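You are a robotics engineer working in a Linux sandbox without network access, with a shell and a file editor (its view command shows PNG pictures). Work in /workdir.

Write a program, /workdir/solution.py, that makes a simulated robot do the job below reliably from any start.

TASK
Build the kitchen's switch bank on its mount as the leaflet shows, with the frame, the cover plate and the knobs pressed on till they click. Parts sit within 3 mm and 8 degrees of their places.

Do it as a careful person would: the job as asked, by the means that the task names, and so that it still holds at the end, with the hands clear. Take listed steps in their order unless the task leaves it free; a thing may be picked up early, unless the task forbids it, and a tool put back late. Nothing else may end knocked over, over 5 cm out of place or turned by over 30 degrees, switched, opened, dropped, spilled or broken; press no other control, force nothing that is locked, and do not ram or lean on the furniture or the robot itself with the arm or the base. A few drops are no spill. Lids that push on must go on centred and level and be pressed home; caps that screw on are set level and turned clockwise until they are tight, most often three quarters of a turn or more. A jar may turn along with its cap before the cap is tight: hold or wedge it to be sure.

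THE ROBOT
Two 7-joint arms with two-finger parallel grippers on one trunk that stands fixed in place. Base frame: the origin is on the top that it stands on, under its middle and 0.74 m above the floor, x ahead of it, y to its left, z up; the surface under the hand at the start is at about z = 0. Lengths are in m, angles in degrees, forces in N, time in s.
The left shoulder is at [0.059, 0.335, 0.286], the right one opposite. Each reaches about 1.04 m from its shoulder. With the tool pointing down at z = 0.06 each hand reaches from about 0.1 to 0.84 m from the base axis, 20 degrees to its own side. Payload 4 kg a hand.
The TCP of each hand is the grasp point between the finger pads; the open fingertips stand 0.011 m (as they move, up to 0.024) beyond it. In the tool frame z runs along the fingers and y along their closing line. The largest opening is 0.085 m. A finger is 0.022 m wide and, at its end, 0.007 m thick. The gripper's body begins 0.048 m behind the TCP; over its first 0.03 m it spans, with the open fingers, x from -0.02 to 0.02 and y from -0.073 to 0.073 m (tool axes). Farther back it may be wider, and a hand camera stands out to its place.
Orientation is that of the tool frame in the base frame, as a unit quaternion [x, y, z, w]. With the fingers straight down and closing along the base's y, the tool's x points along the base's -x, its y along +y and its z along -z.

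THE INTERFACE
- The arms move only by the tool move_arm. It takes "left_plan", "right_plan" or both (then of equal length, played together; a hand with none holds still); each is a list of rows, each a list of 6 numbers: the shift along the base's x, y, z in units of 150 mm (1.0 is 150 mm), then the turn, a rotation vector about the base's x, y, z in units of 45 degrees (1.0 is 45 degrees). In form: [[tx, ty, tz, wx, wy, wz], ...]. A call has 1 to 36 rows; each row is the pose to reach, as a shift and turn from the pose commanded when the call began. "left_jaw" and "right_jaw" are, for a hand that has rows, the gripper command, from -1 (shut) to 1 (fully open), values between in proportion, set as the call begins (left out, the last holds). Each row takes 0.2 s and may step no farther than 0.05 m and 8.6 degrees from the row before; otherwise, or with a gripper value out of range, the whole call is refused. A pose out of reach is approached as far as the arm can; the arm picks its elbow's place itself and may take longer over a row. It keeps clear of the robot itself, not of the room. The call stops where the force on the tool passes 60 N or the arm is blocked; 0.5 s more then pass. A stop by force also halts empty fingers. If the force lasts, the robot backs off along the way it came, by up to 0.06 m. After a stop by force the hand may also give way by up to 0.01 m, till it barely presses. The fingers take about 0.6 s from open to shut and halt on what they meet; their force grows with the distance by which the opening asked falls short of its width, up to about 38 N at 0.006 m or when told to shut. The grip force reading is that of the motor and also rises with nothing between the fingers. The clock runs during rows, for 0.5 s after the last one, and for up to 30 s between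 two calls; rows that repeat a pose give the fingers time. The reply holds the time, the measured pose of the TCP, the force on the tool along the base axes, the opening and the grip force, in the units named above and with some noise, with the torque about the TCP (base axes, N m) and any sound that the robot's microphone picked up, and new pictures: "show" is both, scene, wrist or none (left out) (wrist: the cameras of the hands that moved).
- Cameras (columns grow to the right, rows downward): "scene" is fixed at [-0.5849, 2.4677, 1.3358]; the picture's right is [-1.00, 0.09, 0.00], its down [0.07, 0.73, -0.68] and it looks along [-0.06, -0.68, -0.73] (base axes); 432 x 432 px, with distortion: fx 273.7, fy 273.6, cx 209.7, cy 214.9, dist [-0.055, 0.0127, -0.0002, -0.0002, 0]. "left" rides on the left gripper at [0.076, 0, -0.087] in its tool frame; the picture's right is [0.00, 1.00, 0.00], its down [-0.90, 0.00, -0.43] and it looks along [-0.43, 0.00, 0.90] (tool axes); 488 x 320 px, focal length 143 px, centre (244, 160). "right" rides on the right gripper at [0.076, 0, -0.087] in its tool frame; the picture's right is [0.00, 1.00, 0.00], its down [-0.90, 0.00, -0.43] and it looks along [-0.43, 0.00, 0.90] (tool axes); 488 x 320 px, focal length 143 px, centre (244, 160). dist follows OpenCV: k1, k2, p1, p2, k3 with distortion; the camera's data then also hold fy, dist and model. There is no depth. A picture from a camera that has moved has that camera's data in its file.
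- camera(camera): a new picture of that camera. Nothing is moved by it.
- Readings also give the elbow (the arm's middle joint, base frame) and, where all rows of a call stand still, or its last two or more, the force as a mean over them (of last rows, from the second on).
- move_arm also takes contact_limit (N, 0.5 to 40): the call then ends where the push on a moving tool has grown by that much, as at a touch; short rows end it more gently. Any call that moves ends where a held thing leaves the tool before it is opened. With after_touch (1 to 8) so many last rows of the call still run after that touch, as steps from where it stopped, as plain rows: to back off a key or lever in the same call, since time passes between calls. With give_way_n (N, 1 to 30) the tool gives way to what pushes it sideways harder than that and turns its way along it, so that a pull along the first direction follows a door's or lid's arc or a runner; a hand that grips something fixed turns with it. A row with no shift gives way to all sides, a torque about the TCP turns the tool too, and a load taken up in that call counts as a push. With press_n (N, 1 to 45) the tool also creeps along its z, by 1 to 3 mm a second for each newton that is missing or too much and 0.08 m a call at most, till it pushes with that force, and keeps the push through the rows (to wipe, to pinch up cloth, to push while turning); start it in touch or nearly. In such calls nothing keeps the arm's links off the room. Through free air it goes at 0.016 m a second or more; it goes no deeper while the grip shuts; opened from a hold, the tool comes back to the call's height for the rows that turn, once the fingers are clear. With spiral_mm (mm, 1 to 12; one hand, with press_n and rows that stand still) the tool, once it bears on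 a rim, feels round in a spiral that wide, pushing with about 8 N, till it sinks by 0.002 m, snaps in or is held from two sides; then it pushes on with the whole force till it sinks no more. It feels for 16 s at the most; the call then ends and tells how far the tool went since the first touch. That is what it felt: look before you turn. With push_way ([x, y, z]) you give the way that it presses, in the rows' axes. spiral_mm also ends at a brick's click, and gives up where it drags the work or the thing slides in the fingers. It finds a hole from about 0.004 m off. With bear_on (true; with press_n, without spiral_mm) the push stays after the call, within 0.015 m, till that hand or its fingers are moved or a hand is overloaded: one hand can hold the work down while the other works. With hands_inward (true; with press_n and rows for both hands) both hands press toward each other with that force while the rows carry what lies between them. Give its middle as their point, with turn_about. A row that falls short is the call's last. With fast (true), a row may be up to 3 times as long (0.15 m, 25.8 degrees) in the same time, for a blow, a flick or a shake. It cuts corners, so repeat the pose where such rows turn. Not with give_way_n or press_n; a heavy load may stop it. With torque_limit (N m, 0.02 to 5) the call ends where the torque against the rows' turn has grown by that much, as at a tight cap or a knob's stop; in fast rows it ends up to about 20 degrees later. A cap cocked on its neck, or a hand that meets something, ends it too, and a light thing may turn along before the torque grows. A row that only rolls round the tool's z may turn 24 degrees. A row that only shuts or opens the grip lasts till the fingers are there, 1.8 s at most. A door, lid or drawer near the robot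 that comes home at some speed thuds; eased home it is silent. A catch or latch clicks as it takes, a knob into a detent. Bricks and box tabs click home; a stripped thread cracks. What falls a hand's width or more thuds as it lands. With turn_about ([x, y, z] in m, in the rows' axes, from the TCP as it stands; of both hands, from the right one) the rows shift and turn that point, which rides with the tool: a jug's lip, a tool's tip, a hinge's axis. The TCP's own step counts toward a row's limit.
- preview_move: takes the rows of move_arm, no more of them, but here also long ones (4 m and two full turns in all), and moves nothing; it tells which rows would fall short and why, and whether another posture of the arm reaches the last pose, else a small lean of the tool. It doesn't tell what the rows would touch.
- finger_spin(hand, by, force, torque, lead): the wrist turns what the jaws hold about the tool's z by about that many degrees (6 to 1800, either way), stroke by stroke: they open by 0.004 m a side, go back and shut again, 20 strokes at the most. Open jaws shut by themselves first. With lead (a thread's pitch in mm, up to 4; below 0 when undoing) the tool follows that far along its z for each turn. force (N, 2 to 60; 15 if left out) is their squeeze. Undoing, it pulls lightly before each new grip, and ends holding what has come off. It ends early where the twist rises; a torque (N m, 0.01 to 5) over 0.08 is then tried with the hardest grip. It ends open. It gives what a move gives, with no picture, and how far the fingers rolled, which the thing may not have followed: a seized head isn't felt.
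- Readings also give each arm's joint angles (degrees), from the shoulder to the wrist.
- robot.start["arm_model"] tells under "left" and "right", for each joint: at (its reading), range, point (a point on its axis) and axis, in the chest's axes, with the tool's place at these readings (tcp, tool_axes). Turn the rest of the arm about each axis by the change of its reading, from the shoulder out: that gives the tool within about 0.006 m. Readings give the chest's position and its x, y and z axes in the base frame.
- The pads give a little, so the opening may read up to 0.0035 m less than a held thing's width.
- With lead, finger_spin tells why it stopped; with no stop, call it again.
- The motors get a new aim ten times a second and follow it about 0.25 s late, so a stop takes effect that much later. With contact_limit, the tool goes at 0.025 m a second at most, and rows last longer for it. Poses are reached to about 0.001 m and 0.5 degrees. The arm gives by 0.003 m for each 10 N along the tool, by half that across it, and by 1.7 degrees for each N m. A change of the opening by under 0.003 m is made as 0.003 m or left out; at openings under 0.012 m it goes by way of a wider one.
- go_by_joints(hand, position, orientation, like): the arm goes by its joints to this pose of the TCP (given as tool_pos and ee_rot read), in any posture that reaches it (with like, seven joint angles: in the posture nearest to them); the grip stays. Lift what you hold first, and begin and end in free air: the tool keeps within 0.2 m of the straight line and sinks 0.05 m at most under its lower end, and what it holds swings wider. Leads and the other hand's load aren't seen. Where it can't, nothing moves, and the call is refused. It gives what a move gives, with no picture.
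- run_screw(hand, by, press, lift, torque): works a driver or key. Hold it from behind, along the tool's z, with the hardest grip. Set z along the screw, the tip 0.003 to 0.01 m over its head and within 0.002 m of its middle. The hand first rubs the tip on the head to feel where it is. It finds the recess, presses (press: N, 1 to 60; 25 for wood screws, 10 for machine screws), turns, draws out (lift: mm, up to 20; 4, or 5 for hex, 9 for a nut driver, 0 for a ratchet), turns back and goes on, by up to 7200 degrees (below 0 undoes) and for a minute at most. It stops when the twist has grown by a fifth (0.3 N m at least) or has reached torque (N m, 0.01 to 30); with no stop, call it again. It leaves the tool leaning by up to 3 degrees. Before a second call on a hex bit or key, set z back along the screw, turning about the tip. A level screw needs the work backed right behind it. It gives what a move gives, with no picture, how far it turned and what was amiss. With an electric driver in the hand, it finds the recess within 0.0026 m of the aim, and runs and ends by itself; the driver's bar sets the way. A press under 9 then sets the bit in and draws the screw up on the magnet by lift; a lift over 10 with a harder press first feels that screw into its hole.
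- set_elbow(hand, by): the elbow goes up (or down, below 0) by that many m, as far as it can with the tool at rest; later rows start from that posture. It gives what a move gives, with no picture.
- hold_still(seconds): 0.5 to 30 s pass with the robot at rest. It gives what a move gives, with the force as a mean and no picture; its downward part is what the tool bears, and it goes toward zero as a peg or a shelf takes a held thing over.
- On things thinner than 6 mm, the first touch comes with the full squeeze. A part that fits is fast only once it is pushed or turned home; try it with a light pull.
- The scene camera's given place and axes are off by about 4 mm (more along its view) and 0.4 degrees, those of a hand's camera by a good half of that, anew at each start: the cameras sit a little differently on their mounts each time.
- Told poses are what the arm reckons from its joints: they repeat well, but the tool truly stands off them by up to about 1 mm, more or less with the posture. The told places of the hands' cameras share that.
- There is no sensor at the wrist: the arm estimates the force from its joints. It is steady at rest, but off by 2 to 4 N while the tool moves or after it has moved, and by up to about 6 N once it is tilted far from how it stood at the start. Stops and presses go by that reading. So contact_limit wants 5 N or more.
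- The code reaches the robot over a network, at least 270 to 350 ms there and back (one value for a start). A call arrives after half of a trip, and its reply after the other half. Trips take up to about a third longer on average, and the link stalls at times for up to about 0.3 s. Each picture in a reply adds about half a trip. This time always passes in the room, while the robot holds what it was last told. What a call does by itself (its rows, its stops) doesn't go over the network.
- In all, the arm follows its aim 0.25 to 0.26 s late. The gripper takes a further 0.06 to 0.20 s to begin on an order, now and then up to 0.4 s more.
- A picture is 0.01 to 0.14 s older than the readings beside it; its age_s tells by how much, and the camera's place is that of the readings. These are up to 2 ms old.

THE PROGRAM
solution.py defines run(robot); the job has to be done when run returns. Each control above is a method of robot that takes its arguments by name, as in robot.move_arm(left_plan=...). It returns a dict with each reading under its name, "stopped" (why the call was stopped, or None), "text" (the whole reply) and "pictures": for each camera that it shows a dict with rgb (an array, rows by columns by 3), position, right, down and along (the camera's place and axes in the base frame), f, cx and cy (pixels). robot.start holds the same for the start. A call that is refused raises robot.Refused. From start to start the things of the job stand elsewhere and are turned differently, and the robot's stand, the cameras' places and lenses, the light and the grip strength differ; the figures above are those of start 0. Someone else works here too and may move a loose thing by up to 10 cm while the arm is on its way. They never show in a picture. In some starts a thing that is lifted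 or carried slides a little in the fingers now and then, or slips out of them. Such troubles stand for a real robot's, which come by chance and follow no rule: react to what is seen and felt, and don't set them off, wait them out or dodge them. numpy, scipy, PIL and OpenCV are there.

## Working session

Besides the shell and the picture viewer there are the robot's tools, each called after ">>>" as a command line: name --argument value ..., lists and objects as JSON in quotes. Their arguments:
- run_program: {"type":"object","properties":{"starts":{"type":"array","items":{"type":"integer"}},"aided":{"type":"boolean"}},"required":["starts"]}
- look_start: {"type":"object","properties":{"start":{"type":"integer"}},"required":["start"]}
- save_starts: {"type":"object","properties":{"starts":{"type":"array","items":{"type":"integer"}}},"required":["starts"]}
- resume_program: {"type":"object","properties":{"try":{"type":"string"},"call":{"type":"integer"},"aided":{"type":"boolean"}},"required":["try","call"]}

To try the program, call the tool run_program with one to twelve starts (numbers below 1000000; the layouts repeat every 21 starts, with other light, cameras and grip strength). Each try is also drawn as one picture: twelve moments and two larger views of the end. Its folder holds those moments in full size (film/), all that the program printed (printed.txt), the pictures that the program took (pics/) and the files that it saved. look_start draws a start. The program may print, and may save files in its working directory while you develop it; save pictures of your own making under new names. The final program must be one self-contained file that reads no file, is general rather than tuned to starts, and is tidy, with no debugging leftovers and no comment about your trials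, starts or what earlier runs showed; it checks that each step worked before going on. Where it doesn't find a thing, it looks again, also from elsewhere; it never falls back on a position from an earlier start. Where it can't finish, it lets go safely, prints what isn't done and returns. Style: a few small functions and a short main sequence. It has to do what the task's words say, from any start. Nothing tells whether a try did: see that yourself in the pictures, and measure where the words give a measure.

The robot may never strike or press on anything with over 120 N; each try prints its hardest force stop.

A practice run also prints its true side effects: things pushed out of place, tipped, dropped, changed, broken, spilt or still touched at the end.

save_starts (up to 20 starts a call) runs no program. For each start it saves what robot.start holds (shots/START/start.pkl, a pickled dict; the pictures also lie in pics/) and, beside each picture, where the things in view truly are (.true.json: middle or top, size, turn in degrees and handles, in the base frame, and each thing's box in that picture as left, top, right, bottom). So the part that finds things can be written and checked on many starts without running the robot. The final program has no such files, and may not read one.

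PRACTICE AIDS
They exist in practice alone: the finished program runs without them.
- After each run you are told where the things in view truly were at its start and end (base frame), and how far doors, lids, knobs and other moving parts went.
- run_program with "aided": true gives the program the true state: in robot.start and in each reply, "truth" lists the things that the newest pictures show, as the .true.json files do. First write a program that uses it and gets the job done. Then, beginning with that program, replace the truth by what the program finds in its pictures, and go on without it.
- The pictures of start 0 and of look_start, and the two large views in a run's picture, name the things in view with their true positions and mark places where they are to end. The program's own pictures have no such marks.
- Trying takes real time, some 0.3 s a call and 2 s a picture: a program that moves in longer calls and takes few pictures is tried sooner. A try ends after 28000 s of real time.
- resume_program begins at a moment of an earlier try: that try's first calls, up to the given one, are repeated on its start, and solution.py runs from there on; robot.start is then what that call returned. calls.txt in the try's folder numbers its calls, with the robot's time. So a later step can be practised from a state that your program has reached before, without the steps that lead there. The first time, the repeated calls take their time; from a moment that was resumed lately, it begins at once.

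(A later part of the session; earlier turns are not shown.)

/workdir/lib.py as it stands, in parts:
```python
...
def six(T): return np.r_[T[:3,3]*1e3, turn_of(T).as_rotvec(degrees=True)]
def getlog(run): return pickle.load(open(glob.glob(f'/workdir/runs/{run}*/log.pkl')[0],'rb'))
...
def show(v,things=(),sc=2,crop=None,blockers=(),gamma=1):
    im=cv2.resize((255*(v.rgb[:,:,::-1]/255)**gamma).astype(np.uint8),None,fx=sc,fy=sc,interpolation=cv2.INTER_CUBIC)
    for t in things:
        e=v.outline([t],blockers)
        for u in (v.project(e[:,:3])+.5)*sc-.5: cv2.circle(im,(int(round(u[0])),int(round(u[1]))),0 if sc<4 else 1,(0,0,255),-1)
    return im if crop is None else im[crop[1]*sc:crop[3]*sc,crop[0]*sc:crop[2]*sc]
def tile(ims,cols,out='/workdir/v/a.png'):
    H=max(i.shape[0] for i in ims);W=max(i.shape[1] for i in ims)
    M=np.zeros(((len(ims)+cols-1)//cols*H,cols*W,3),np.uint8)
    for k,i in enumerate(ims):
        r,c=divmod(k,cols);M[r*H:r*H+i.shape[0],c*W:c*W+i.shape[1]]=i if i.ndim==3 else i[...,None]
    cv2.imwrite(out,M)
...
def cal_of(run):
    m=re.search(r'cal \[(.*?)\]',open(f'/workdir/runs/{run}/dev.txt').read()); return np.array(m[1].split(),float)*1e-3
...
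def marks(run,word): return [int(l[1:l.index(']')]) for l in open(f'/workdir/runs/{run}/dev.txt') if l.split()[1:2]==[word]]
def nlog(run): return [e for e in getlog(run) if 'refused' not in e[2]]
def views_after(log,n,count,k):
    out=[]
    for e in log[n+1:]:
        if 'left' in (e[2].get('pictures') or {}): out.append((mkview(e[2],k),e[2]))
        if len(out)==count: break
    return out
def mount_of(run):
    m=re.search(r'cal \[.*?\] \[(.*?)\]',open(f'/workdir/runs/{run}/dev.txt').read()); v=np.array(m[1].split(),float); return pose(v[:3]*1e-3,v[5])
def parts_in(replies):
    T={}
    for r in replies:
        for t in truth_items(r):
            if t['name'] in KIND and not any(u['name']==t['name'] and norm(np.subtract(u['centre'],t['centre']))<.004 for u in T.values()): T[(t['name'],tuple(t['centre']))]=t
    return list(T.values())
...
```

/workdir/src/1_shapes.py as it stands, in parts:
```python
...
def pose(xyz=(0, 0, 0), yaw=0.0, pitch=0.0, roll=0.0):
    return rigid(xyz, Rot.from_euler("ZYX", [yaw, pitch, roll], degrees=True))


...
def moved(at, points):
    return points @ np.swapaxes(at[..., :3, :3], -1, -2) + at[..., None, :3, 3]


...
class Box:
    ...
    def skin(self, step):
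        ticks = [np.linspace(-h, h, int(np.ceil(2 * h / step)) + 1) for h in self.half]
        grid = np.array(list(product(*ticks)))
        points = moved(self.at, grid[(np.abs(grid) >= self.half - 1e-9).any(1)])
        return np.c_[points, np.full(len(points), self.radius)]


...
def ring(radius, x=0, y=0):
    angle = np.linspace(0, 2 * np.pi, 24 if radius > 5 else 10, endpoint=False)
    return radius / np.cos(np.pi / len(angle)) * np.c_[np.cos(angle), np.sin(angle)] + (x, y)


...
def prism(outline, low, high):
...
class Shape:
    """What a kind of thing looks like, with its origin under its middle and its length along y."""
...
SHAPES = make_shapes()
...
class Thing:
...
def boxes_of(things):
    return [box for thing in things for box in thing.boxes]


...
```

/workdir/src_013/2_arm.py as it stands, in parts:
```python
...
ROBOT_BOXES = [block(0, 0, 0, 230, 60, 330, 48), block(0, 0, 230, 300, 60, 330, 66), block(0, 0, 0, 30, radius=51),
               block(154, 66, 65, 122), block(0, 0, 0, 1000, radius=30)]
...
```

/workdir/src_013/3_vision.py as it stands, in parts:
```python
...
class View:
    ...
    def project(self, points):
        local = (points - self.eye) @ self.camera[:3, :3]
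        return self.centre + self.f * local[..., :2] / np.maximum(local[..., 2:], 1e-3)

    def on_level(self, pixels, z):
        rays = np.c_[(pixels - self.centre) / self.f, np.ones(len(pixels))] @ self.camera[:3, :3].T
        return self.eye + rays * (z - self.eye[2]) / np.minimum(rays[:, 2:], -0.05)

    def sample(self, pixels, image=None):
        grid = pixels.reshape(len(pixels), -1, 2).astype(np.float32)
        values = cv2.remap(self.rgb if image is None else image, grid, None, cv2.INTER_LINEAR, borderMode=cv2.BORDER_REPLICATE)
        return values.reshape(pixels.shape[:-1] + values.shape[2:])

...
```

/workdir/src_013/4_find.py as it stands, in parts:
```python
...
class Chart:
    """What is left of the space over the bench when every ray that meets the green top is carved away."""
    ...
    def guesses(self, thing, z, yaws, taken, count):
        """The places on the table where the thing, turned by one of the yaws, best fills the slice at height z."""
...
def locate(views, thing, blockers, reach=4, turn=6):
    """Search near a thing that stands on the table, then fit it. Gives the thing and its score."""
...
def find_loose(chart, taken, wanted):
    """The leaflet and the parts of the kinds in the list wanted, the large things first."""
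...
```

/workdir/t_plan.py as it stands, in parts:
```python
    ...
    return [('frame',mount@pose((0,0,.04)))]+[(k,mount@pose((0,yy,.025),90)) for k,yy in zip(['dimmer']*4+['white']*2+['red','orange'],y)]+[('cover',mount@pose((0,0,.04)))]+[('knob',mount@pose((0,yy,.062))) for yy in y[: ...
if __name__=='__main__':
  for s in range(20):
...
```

View /workdir/v/a.png

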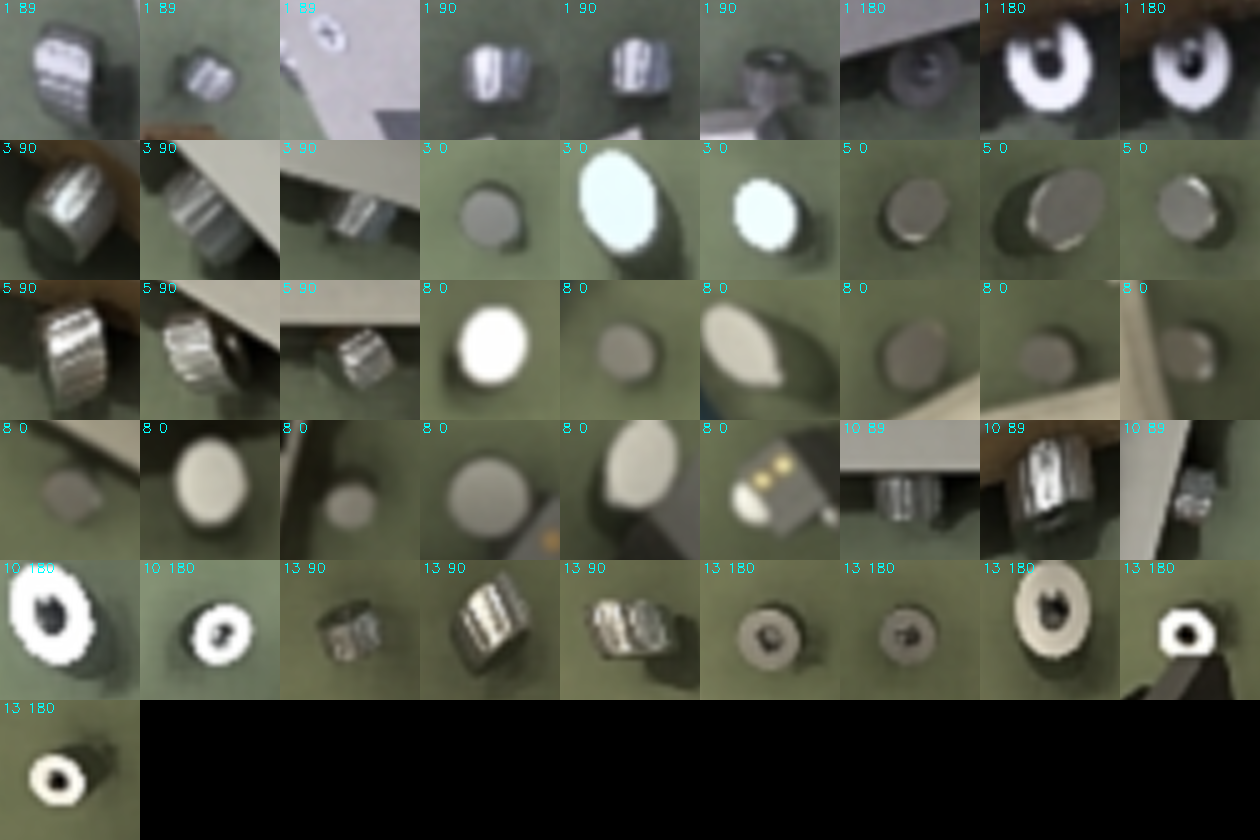

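```bash
cd /workdir && cat > t_diff.py <<'E'
from lib import *
def changed(view, before):
    pixels=np.mgrid[:320,:488][::-1].reshape(2,-1).T
    then=before.sample(before.project(view.on_level(pixels,0.04)).reshape(320,488,2))
    ratio=np.log((cv2.GaussianBlur(view.rgb,(0,0),0.8)+15)/(cv2.GaussianBlur(then,(0,0),0.8)+15))
    return norm(ratio-np.median(ratio,(0,1)),axis=2)
if __name__=='__main__':
  ims=[]
  for s,ks in ((8,(6,7)),(3,(9,10))):
    run=f'014_start{s}'; log=nlog(run); W=[views_after(log,n,3,cal_of(run)) for n in marks(run,'WATCH')]
    for k in ks:
        for (b,_),(a,_) in zip(W[k-1],W[k]):
            d=changed(a,b); print(np.round(six(inv(a.tool)@b.tool),2),np.percentile(d,[50,90,99]))
            ims.append(np.hstack([show(a,sc=1)[:260,90:400],cv2.cvtColor(np.uint8(np.clip(d*600,0,255)),cv2.COLOR_GRAY2BGR)[:260,90:400]]))
  tile(ims,3)
E
python t_diff.py
```

```text
[ 0.1   0.4   0.01  0.23 -0.23  0.01] [0.02 0.07 0.44]
[-0.14 -0.39  0.39 -0.25 -0.08  0.1 ] [0.02 0.09 0.62]
[ 0.24  0.14  0.12 -0.01 -0.12 -0.13] [0.02 0.08 0.5 ]
[-0.09 -0.1  -0.11 -0.11  0.23 -0.01] [0.01 0.06 0.84]
[-0.06  0.44 -0.31 -0.1   0.13 -0.  ] [0.02 0.07 0.24]
[ 0.11 -0.03 -0.19  0.12  0.1   0.12] [0.02 0.09 0.62]
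[ 0.08  0.21 -0.09 -0.15  0.06  0.1 ] [0.01 0.06 0.42]
[ 0.66  0.04  0.16  0.07 -0.22 -0.22] [0.01 0.08 0.64]
[-0.03 -0.63 -0.   -0.12 -0.01  0.11] [0.01 0.06 0.44]
[ 0.17 -0.49  0.52  0.12  0.04 -0.36] [0.01 0.08 0.76]
[-0.07 -0.05 -0.21  0.03 -0.11  0.  ] [0.01 0.07 0.39]
[ 0.02  0.63  0.2  -0.17 -0.37 -0.35] [0.01 0.09 0.82]
```

View /workdir/v/a.png

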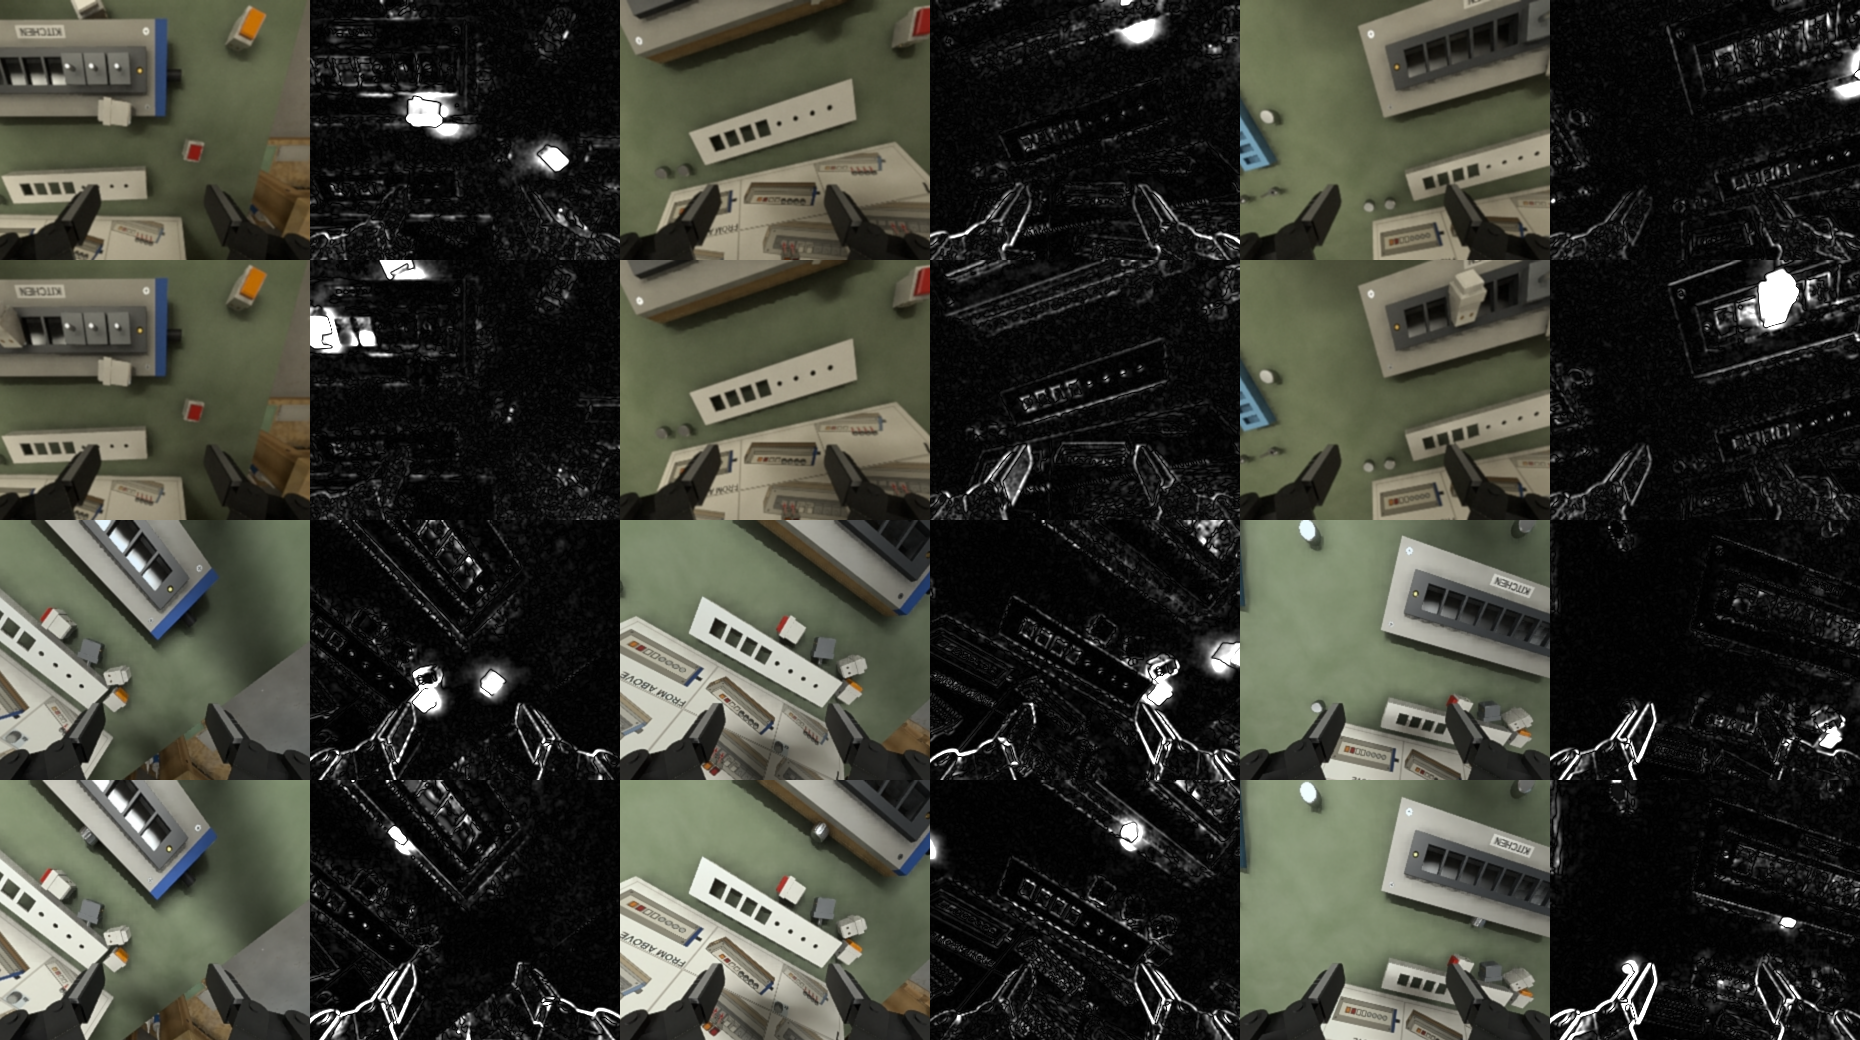

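```bash
cd /workdir && cat > t_top.py <<'E'
from lib import *
import sys,time
def lying(kind, **tilt):
    at = pose(**tilt)
    points = moved(at, np.vstack([box.skin(1)[:, :3] for box in SHAPES[kind].boxes]))
    return pose(-np.r_[(points.min(0) + points.max(0))[:2] / 2, points[:, 2].min()]) @ at
SHAPES['tknob']=Shape(prism(ring(10.2),0,13.5),SHAPES['knob'].boxes)
for s in map(int,sys.argv[1:]):
    run=f'014_start{s}'; log=nlog(run); vs=views_after(log,marks(run,'SURVEY')[0],9,cal_of(run))
    T=parts_in([r for v,r in vs]); views=[v for v,r in vs]; mount=mount_of(run)
    chart=Chart(views,mount); taken=Thing('mount',mount).boxes+ROBOT_BOXES
    big=find_loose(chart,taken,['cover']); taken=taken+boxes_of(big)
    res={}
    for name,kinds,tilt,z,yaws,flips,turn in (('up',['white','dimmer'],{},.028,range(0,180,30),[0,45,90,135],20),
          ('x',['white','dimmer'],dict(pitch=87),.02,range(0,360,30),range(0,360,45),20),('y',['white','dimmer'],dict(roll=84),.027,range(0,360,30),range(0,360,45),20),
          ('down',['white'],dict(roll=180),.033,range(0,180,30),[0,45,90,135],20),('k',['knob'],{},.011,[0],[0],0),('kl',['tknob'],dict(pitch=90),.012,range(0,180,30),[0,45,90,135],20)):
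        t0=time.time()
        for guess,fill in chart.guesses(Thing(kinds[0],lying(kinds[0],**tilt)),z,yaws,taken,14):
            base=guess.at@inv(lying(kinds[0],**tilt))
            th,sc=max([locate(views,Thing(k,base@pose(yaw=f)@lying(k,**tilt)),taken,turn=turn) for k in kinds for f in flips],key=lambda p:p[1])
            c=moved(th.at,np.array([[0,0,{'dimmer':.022,'white':.019}.get(th.kind,.007)]]))[0]
            d=[norm(c[:2]-t['centre'][:2]) for t in T]; i=int(np.argmin(d)) if min(d)<.02 else -1
            if i>=0 or fill+2*sc>1.0: res.setdefault(i,[]).append((fill+2*sc,f"{name}:{th.kind[0]} {fill+2*sc:.2f}({sc:.2f},{min(d)*1e3:.0f})"))
        #print(name,time.time()-t0)
    for i,t in [*enumerate(T),(-1,dict(name='none',centre=[0,0,0],tilt=0))]:
        if t['centre'][2]<.025 and 'cover' not in t['name']: print(s,t['name'][:8],t['centre'],t['tilt'],' '.join(x for m,x in sorted(res.get(i,[]))[::-1][:4]))
E
(OMP_NUM_THREADS=1 python t_top.py 1 3 5 > v/o1.txt &  OMP_NUM_THREADS=1 python t_top.py 8 10 13 > v/o2.txt; wait); cat v/o1.txt v/o2.txt | grep -E '^[0-9]'
```

```text
1 dimmer m [-0.039, 0.636, 0.012] 87 down:w 1.22(0.25,14) x:w 1.19(0.22,3) up:d 1.08(0.17,8) y:w 0.99(0.13,7)
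1 white sw [0.376, 0.577, 0.016] 84 y:w 1.51(0.35,1) down:w 1.30(0.27,4) up:d 1.24(0.23,4) x:w 1.05(0.15,1)
1 white sw [0.137, 0.443, 0.019] 0 up:w 1.36(0.38,1) down:w 1.05(0.23,1) y:w 0.98(0.19,4) x:w 0.89(0.19,3)
1 red swit [0.4, 0.548, 0.019] 0 up:w 1.71(0.44,0) down:w 1.35(0.30,1) y:d 1.17(0.20,7) x:d 0.99(0.17,5)
1 orange i [0.061, 0.51, 0.019] 0 up:w 1.60(0.37,1) y:w 1.33(0.23,4) down:w 1.30(0.26,1) x:w 1.08(0.17,1)
1 dimmer k [0.161, 0.219, 0.01] 89 kl:t 1.26(0.28,2) k:k 1.24(0.34,1)
1 dimmer k [0.353, 0.416, 0.01] 90 kl:t 1.24(0.27,1) k:k 1.22(0.31,2)
1 dimmer k [0.269, 0.354, 0.007] 180 k:k 1.49(0.40,1) kl:t 1.03(0.18,1)
1 none [0, 0, 0] 0 k:k 1.12(0.25,284)
3 dimmer m [0.133, 0.559, 0.016] 84 y:d 1.37(0.32,1) up:d 1.16(0.20,7) down:w 1.07(0.20,4) x:d 0.90(0.17,1)
3 dimmer m [0.039, 0.572, 0.016] 84 y:d 1.33(0.33,3) up:w 1.10(0.21,1) x:w 1.02(0.23,10) down:w 0.99(0.16,2)
3 dimmer m [0.402, 0.578, 0.012] 87 x:d 1.31(0.27,2) up:d 1.15(0.19,8) down:w 1.15(0.22,5) y:w 0.99(0.14,10)
3 dimmer m [-0.026, 0.532, 0.012] 87 x:w 1.51(0.34,7) y:w 1.12(0.18,19) k:k 0.68(0.09,15)
3 white sw [0.397, 0.632, 0.016] 84 y:w 1.43(0.28,2) up:d 1.33(0.25,4) x:w 1.20(0.18,10) down:w 1.19(0.22,3)
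3 white sw [0.043, 0.534, 0.012] 87 x:w 1.24(0.24,2) up:d 1.20(0.24,7) down:w 1.18(0.24,6) y:w 1.08(0.21,12)
3 red swit [0.399, 0.514, 0.012] 87 x:w 1.74(0.42,2) up:d 1.24(0.20,2) down:w 1.20(0.28,4) y:w 1.02(0.18,7)
3 orange i [0.437, 0.661, 0.012] 87 x:w 1.63(0.37,2) up:w 1.29(0.21,2) y:w 1.16(0.18,3) down:w 1.13(0.21,5)
3 dimmer k [0.316, 0.51, 0.01] 90 kl:t 0.99(0.22,1)
3 dimmer k [0.361, 0.352, 0.007] 0 k:k 1.80(0.43,2) kl:t 1.21(0.18,2)
3 none [0, 0, 0] 0 down:w 1.34(0.42,281) up:w 1.27(0.24,20) down:w 1.22(0.23,21) y:w 1.19(0.34,283)
5 dimmer m [0.115, 0.454, 0.012] 87 x:d 1.29(0.27,1) up:d 0.88(0.16,11) k:k 0.85(0.15,11) kl:t 0.82(0.11,14)
5 dimmer m [0.363, 0.426, 0.022] 0 up:d 1.61(0.36,1) y:w 1.25(0.21,4) down:w 1.24(0.15,3) kl:t 0.87(0.14,7)
5 dimmer m [0.373, 0.547, 0.016] 84 y:d 1.33(0.29,0) up:w 1.24(0.24,5) down:w 1.04(0.20,6) kl:t 0.90(0.13,5)
5 white sw [0.179, 0.281, 0.019] 180 down:w 1.50(0.32,2) up:w 1.44(0.31,1) y:w 0.97(0.18,5) kl:t 0.93(0.17,7)
5 white sw [0.052, 0.446, 0.012] 87 x:w 1.42(0.27,1) up:d 1.32(0.21,4) down:w 1.15(0.14,7) y:w 1.08(0.15,5)
5 red swit [0.319, 0.664, 0.012] 87 x:w 1.67(0.39,1) y:w 1.23(0.23,4) up:w 1.22(0.18,4) down:w 1.15(0.18,9)
5 orange i [0.33, 0.449, 0.012] 87 x:w 1.42(0.38,1) up:d 1.10(0.22,4) y:w 1.00(0.19,10) k:k 0.62(0.06,15)
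5 dimmer k [0.154, 0.664, 0.007] 0 k:k 1.84(0.43,2) kl:t 1.32(0.21,2)
5 dimmer k [0.32, 0.394, 0.01] 90 
5 none [0, 0, 0] 0 k:k 1.01(0.16,300) x:w 1.01(0.25,250)
8 dimmer m [0.112, 0.539, 0.016] 84 up:w 1.09(0.18,4) y:d 1.04(0.23,0) down:w 0.84(0.12,7) x:w 0.84(0.13,9)
8 dimmer k [0.259, 0.216, 0.007] 0 k:k 2.15(0.60,1) kl:t 1.32(0.21,2)
8 dimmer k [0.49, 0.365, 0.007] 0 k:k 1.49(0.32,0) kl:t 1.17(0.17,2)
8 dimmer k [0.335, 0.524, 0.007] 0 k:k 1.99(0.52,1) kl:t 1.23(0.17,3)
8 dimmer k [0.099, 0.52, 0.007] 0 k:k 1.16(0.34,1) kl:t 0.98(0.21,2)
8 none [0, 0, 0] 0 down:w 1.47(0.54,161) up:w 1.28(0.43,165) k:k 1.20(0.27,145) y:w 1.16(0.32,80)
10 dimmer m [0.181, 0.66, 0.012] 87 x:d 1.37(0.34,1) down:w 1.03(0.24,6) up:w 1.01(0.20,3) kl:t 0.95(0.14,14)
10 dimmer m [0.114, 0.602, 0.016] 84 y:d 1.48(0.36,0) up:w 1.27(0.23,5) kl:t 0.97(0.15,15) down:w 0.96(0.17,6)
10 dimmer m [0.126, 0.774, 0.012] 87 x:w 1.30(0.30,3) up:d 1.11(0.19,10) down:w 1.06(0.21,9) y:d 0.85(0.14,19)
10 white sw [0.381, 0.707, 0.012] 87 x:w 1.56(0.32,1) up:d 1.28(0.18,7) down:w 1.26(0.23,4) y:w 1.19(0.21,2)
10 white sw [0.186, 0.563, 0.019] 0 up:w 1.48(0.39,0) down:w 1.17(0.23,3) y:w 0.99(0.19,5) kl:t 0.82(0.15,11)
10 red swit [0.38, 0.462, 0.012] 87 x:w 1.58(0.34,1) up:d 1.35(0.24,1) y:w 1.12(0.19,2) down:w 0.98(0.23,2)
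10 orange i [0.171, 0.784, 0.012] 87 x:w 1.38(0.29,1) up:d 1.32(0.26,5) down:w 1.20(0.22,4) y:w 1.16(0.19,8)
10 dimmer k [0.316, 0.613, 0.01] 89 
10 dimmer k [0.174, 0.311, 0.007] 180 k:k 2.18(0.65,1) kl:t 1.41(0.29,2)
10 dimmer k [0.259, 0.568, 0.017] 180 
10 none [0, 0, 0] 0 y:d 1.21(0.36,224) down:w 1.18(0.35,226) x:d 1.13(0.33,235) x:w 1.07(0.28,169)
13 dimmer m [0.245, 0.76, 0.022] 0 up:d 1.55(0.34,1) down:w 1.28(0.21,2) y:w 1.16(0.17,4) x:w 0.90(0.13,6)
13 dimmer m [0.036, 0.636, 0.022] 0 up:d 1.73(0.39,0) down:w 1.35(0.22,0) y:d 1.27(0.23,7) x:d 1.01(0.18,7)
13 dimmer m [0.37, 0.697, 0.022] 0 up:d 1.57(0.34,0) down:w 1.31(0.24,3) y:d 1.17(0.18,5) kl:t 1.00(0.16,9)
13 white sw [0.29, 0.458, 0.016] 84 y:w 1.60(0.36,1) up:w 1.38(0.30,3) down:w 1.28(0.24,2) kl:t 0.88(0.13,14)
13 white sw [0.283, 0.532, 0.012] 87 x:w 1.38(0.33,0) up:d 1.05(0.16,5) y:w 0.95(0.13,1)
13 red swit [0.088, 0.637, 0.012] 87 x:w 1.70(0.38,1) down:w 1.47(0.33,1) up:d 1.42(0.27,1) y:d 1.24(0.20,8)
13 orange i [0.226, 0.914, -0.724] 84 
13 dimmer k [0.341, 0.321, 0.01] 90 
13 dimmer k [0.204, 0.511, 0.017] 0 
13 dimmer k [0.291, 0.284, 0.007] 180 k:k 2.01(0.59,1) kl:t 1.28(0.20,1)
13 dimmer k [0.078, 0.51, 0.007] 180 k:k 2.13(0.61,0) kl:t 1.35(0.23,1)
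13 dimmer m [0.268, 0.649, 0.012] 87 x:d 1.37(0.33,1) y:d 0.99(0.20,1) up:w 0.90(0.15,5) kl:t 0.86(0.13,14)
13 none [0, 0, 0] 0 k:k 1.02(0.19,188) x:w 1.01(0.25,225)
```

```bash
cd /workdir && sed -E 's/ +/ /g' runs/013_start27/dev.txt | awk '/^\[(19|8[0-9]|17[0-9]|18[0-9])\]/' | cut -c1-330 | grep -v -E "leaflet \[|cover \[|frame \["; python - <<'E'
from lib import *
log=getlog('013_start27')
for i,(n,kw,r) in enumerate(log):
    if 'refused' in r:
        print(i,np.array(kw['position']),np.array(kw['like']))
    elif i+1<len(log) and 'refused' in log[i+1][2]: print('from',r['left_tool_pos'],r['left_joint angles'])
print([(t['name'],t['centre']) for t in parts_in([e[2] for e in log[:20]]) if 'dimmer m' in t['name']])
E
grep -c REFUSED runs/01[1-4]*/dev.txt | grep -v ":0"
```

```text
[80] ref [-0.16 -0.1 0.15 0. -0.05 -0. ] 0.7655 [([0.255, 0.58, 0.082], -89.0, 0)]
[82] insert tcp [255.5 581.5 74.7] F [1.3, -0.7, 1.4] w 0.032 off [-0. -0.7 -0.5] 
[85] placed [1. 0. 0. 0. 0. 0.] 0.3775 0.3458 [([0.255, 0.579, 0.048], -90.0, 0)]
[85] TROUBLE it was not found
[171] placed [-2. 0. 8. 0. 0. 0.] 0.4081 0.3734 [([0.255, 0.501, 0.045], -90.0, 0)]
[171] == red [ 71.17 598.34 -0. 0. -0. 40.84] width 0.032 tool [ 3.46 0. 43.34] lean 12.0 cost 5.262
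[175] hover [ 0.69 -0.05 0. 0. -0. 0.19] 0.4683 [([0.071, 0.598, 0.019], -138.0, 0)]
[176] down tcp [ 74.4 601.3 43. ] F [0.4, 0.1, 1.7] w 0.0464 off [ 0.1 0.3 -0.3] 
[177] shut tcp [ 74.5 601.4 43.4] F [0.5, -0.1, 1.9] w 0.032 off [0.2 0.4 0.1] 
[178] held0 [-0.73 0.13 -0.06 0. -0. -0.01] 0.5898
[179] REFUSED go_by_joints it found no way there; nothing moved
[179] REFUSED go_by_joints it found no way there; nothing moved
[179] REFUSED go_by_joints it found no way there; nothing moved
[179] REFUSED go_by_joints it found no way there; nothing moved
[179] REFUSED go_by_joints it found no way there; nothing moved
[179] REFUSED go_by_joints it found no way there; nothing moved
[181] set down tcp [ 61.8 659.8 43.4] F [1.1, -0.7, 3.4] w 0.032 off [-0. 0.4 0.1] row 2 (left hand): F was asked; the commanded pose now lies on the row's line, as far along as the tool got 
[183] TROUBLE no clear way for the arm
from [0.0738, 0.6011, 0.0985] [-60.3, 23.8, 24.2, 127.8, -2.3, 39.5, -135.7]
180 [0.27 0.49 0.15] [-73.99  16.85 -31.92 126.12  -1.25  47.9  133.31]
181 [0.27 0.49 0.15] [-73.99  16.85 -31.92 126.12  -1.25  47.9  133.31]
182 [0.27 0.49 0.15] [-73.99  16.85 -31.92 126.12  -1.25  47.9  133.31]
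183 [0.27 0.49 0.15] [-73.99  16.85 -31.92 126.12  -1.25  47.9  133.31]
184 [0.27 0.49 0.15] [-73.99  16.85 -31.92 126.12  -1.25  47.9  133.31]
185 [0.27 0.49 0.15] [-73.99  16.85 -31.92 126.12  -1.25  47.9  133.31]
[('dimmer module', [0.324, 0.789, 0.022]), ('dimmer module', [0.436, 0.832, 0.022]), ('dimmer module', [0.387, 0.699, 0.022]), ('dimmer module', [0.325, 0.63, 0.022])]
runs/012_start4/dev.txt:1
runs/012_start9/dev.txt:27
runs/013_start27/dev.txt:6
runs/013_start35/dev.txt:1
```

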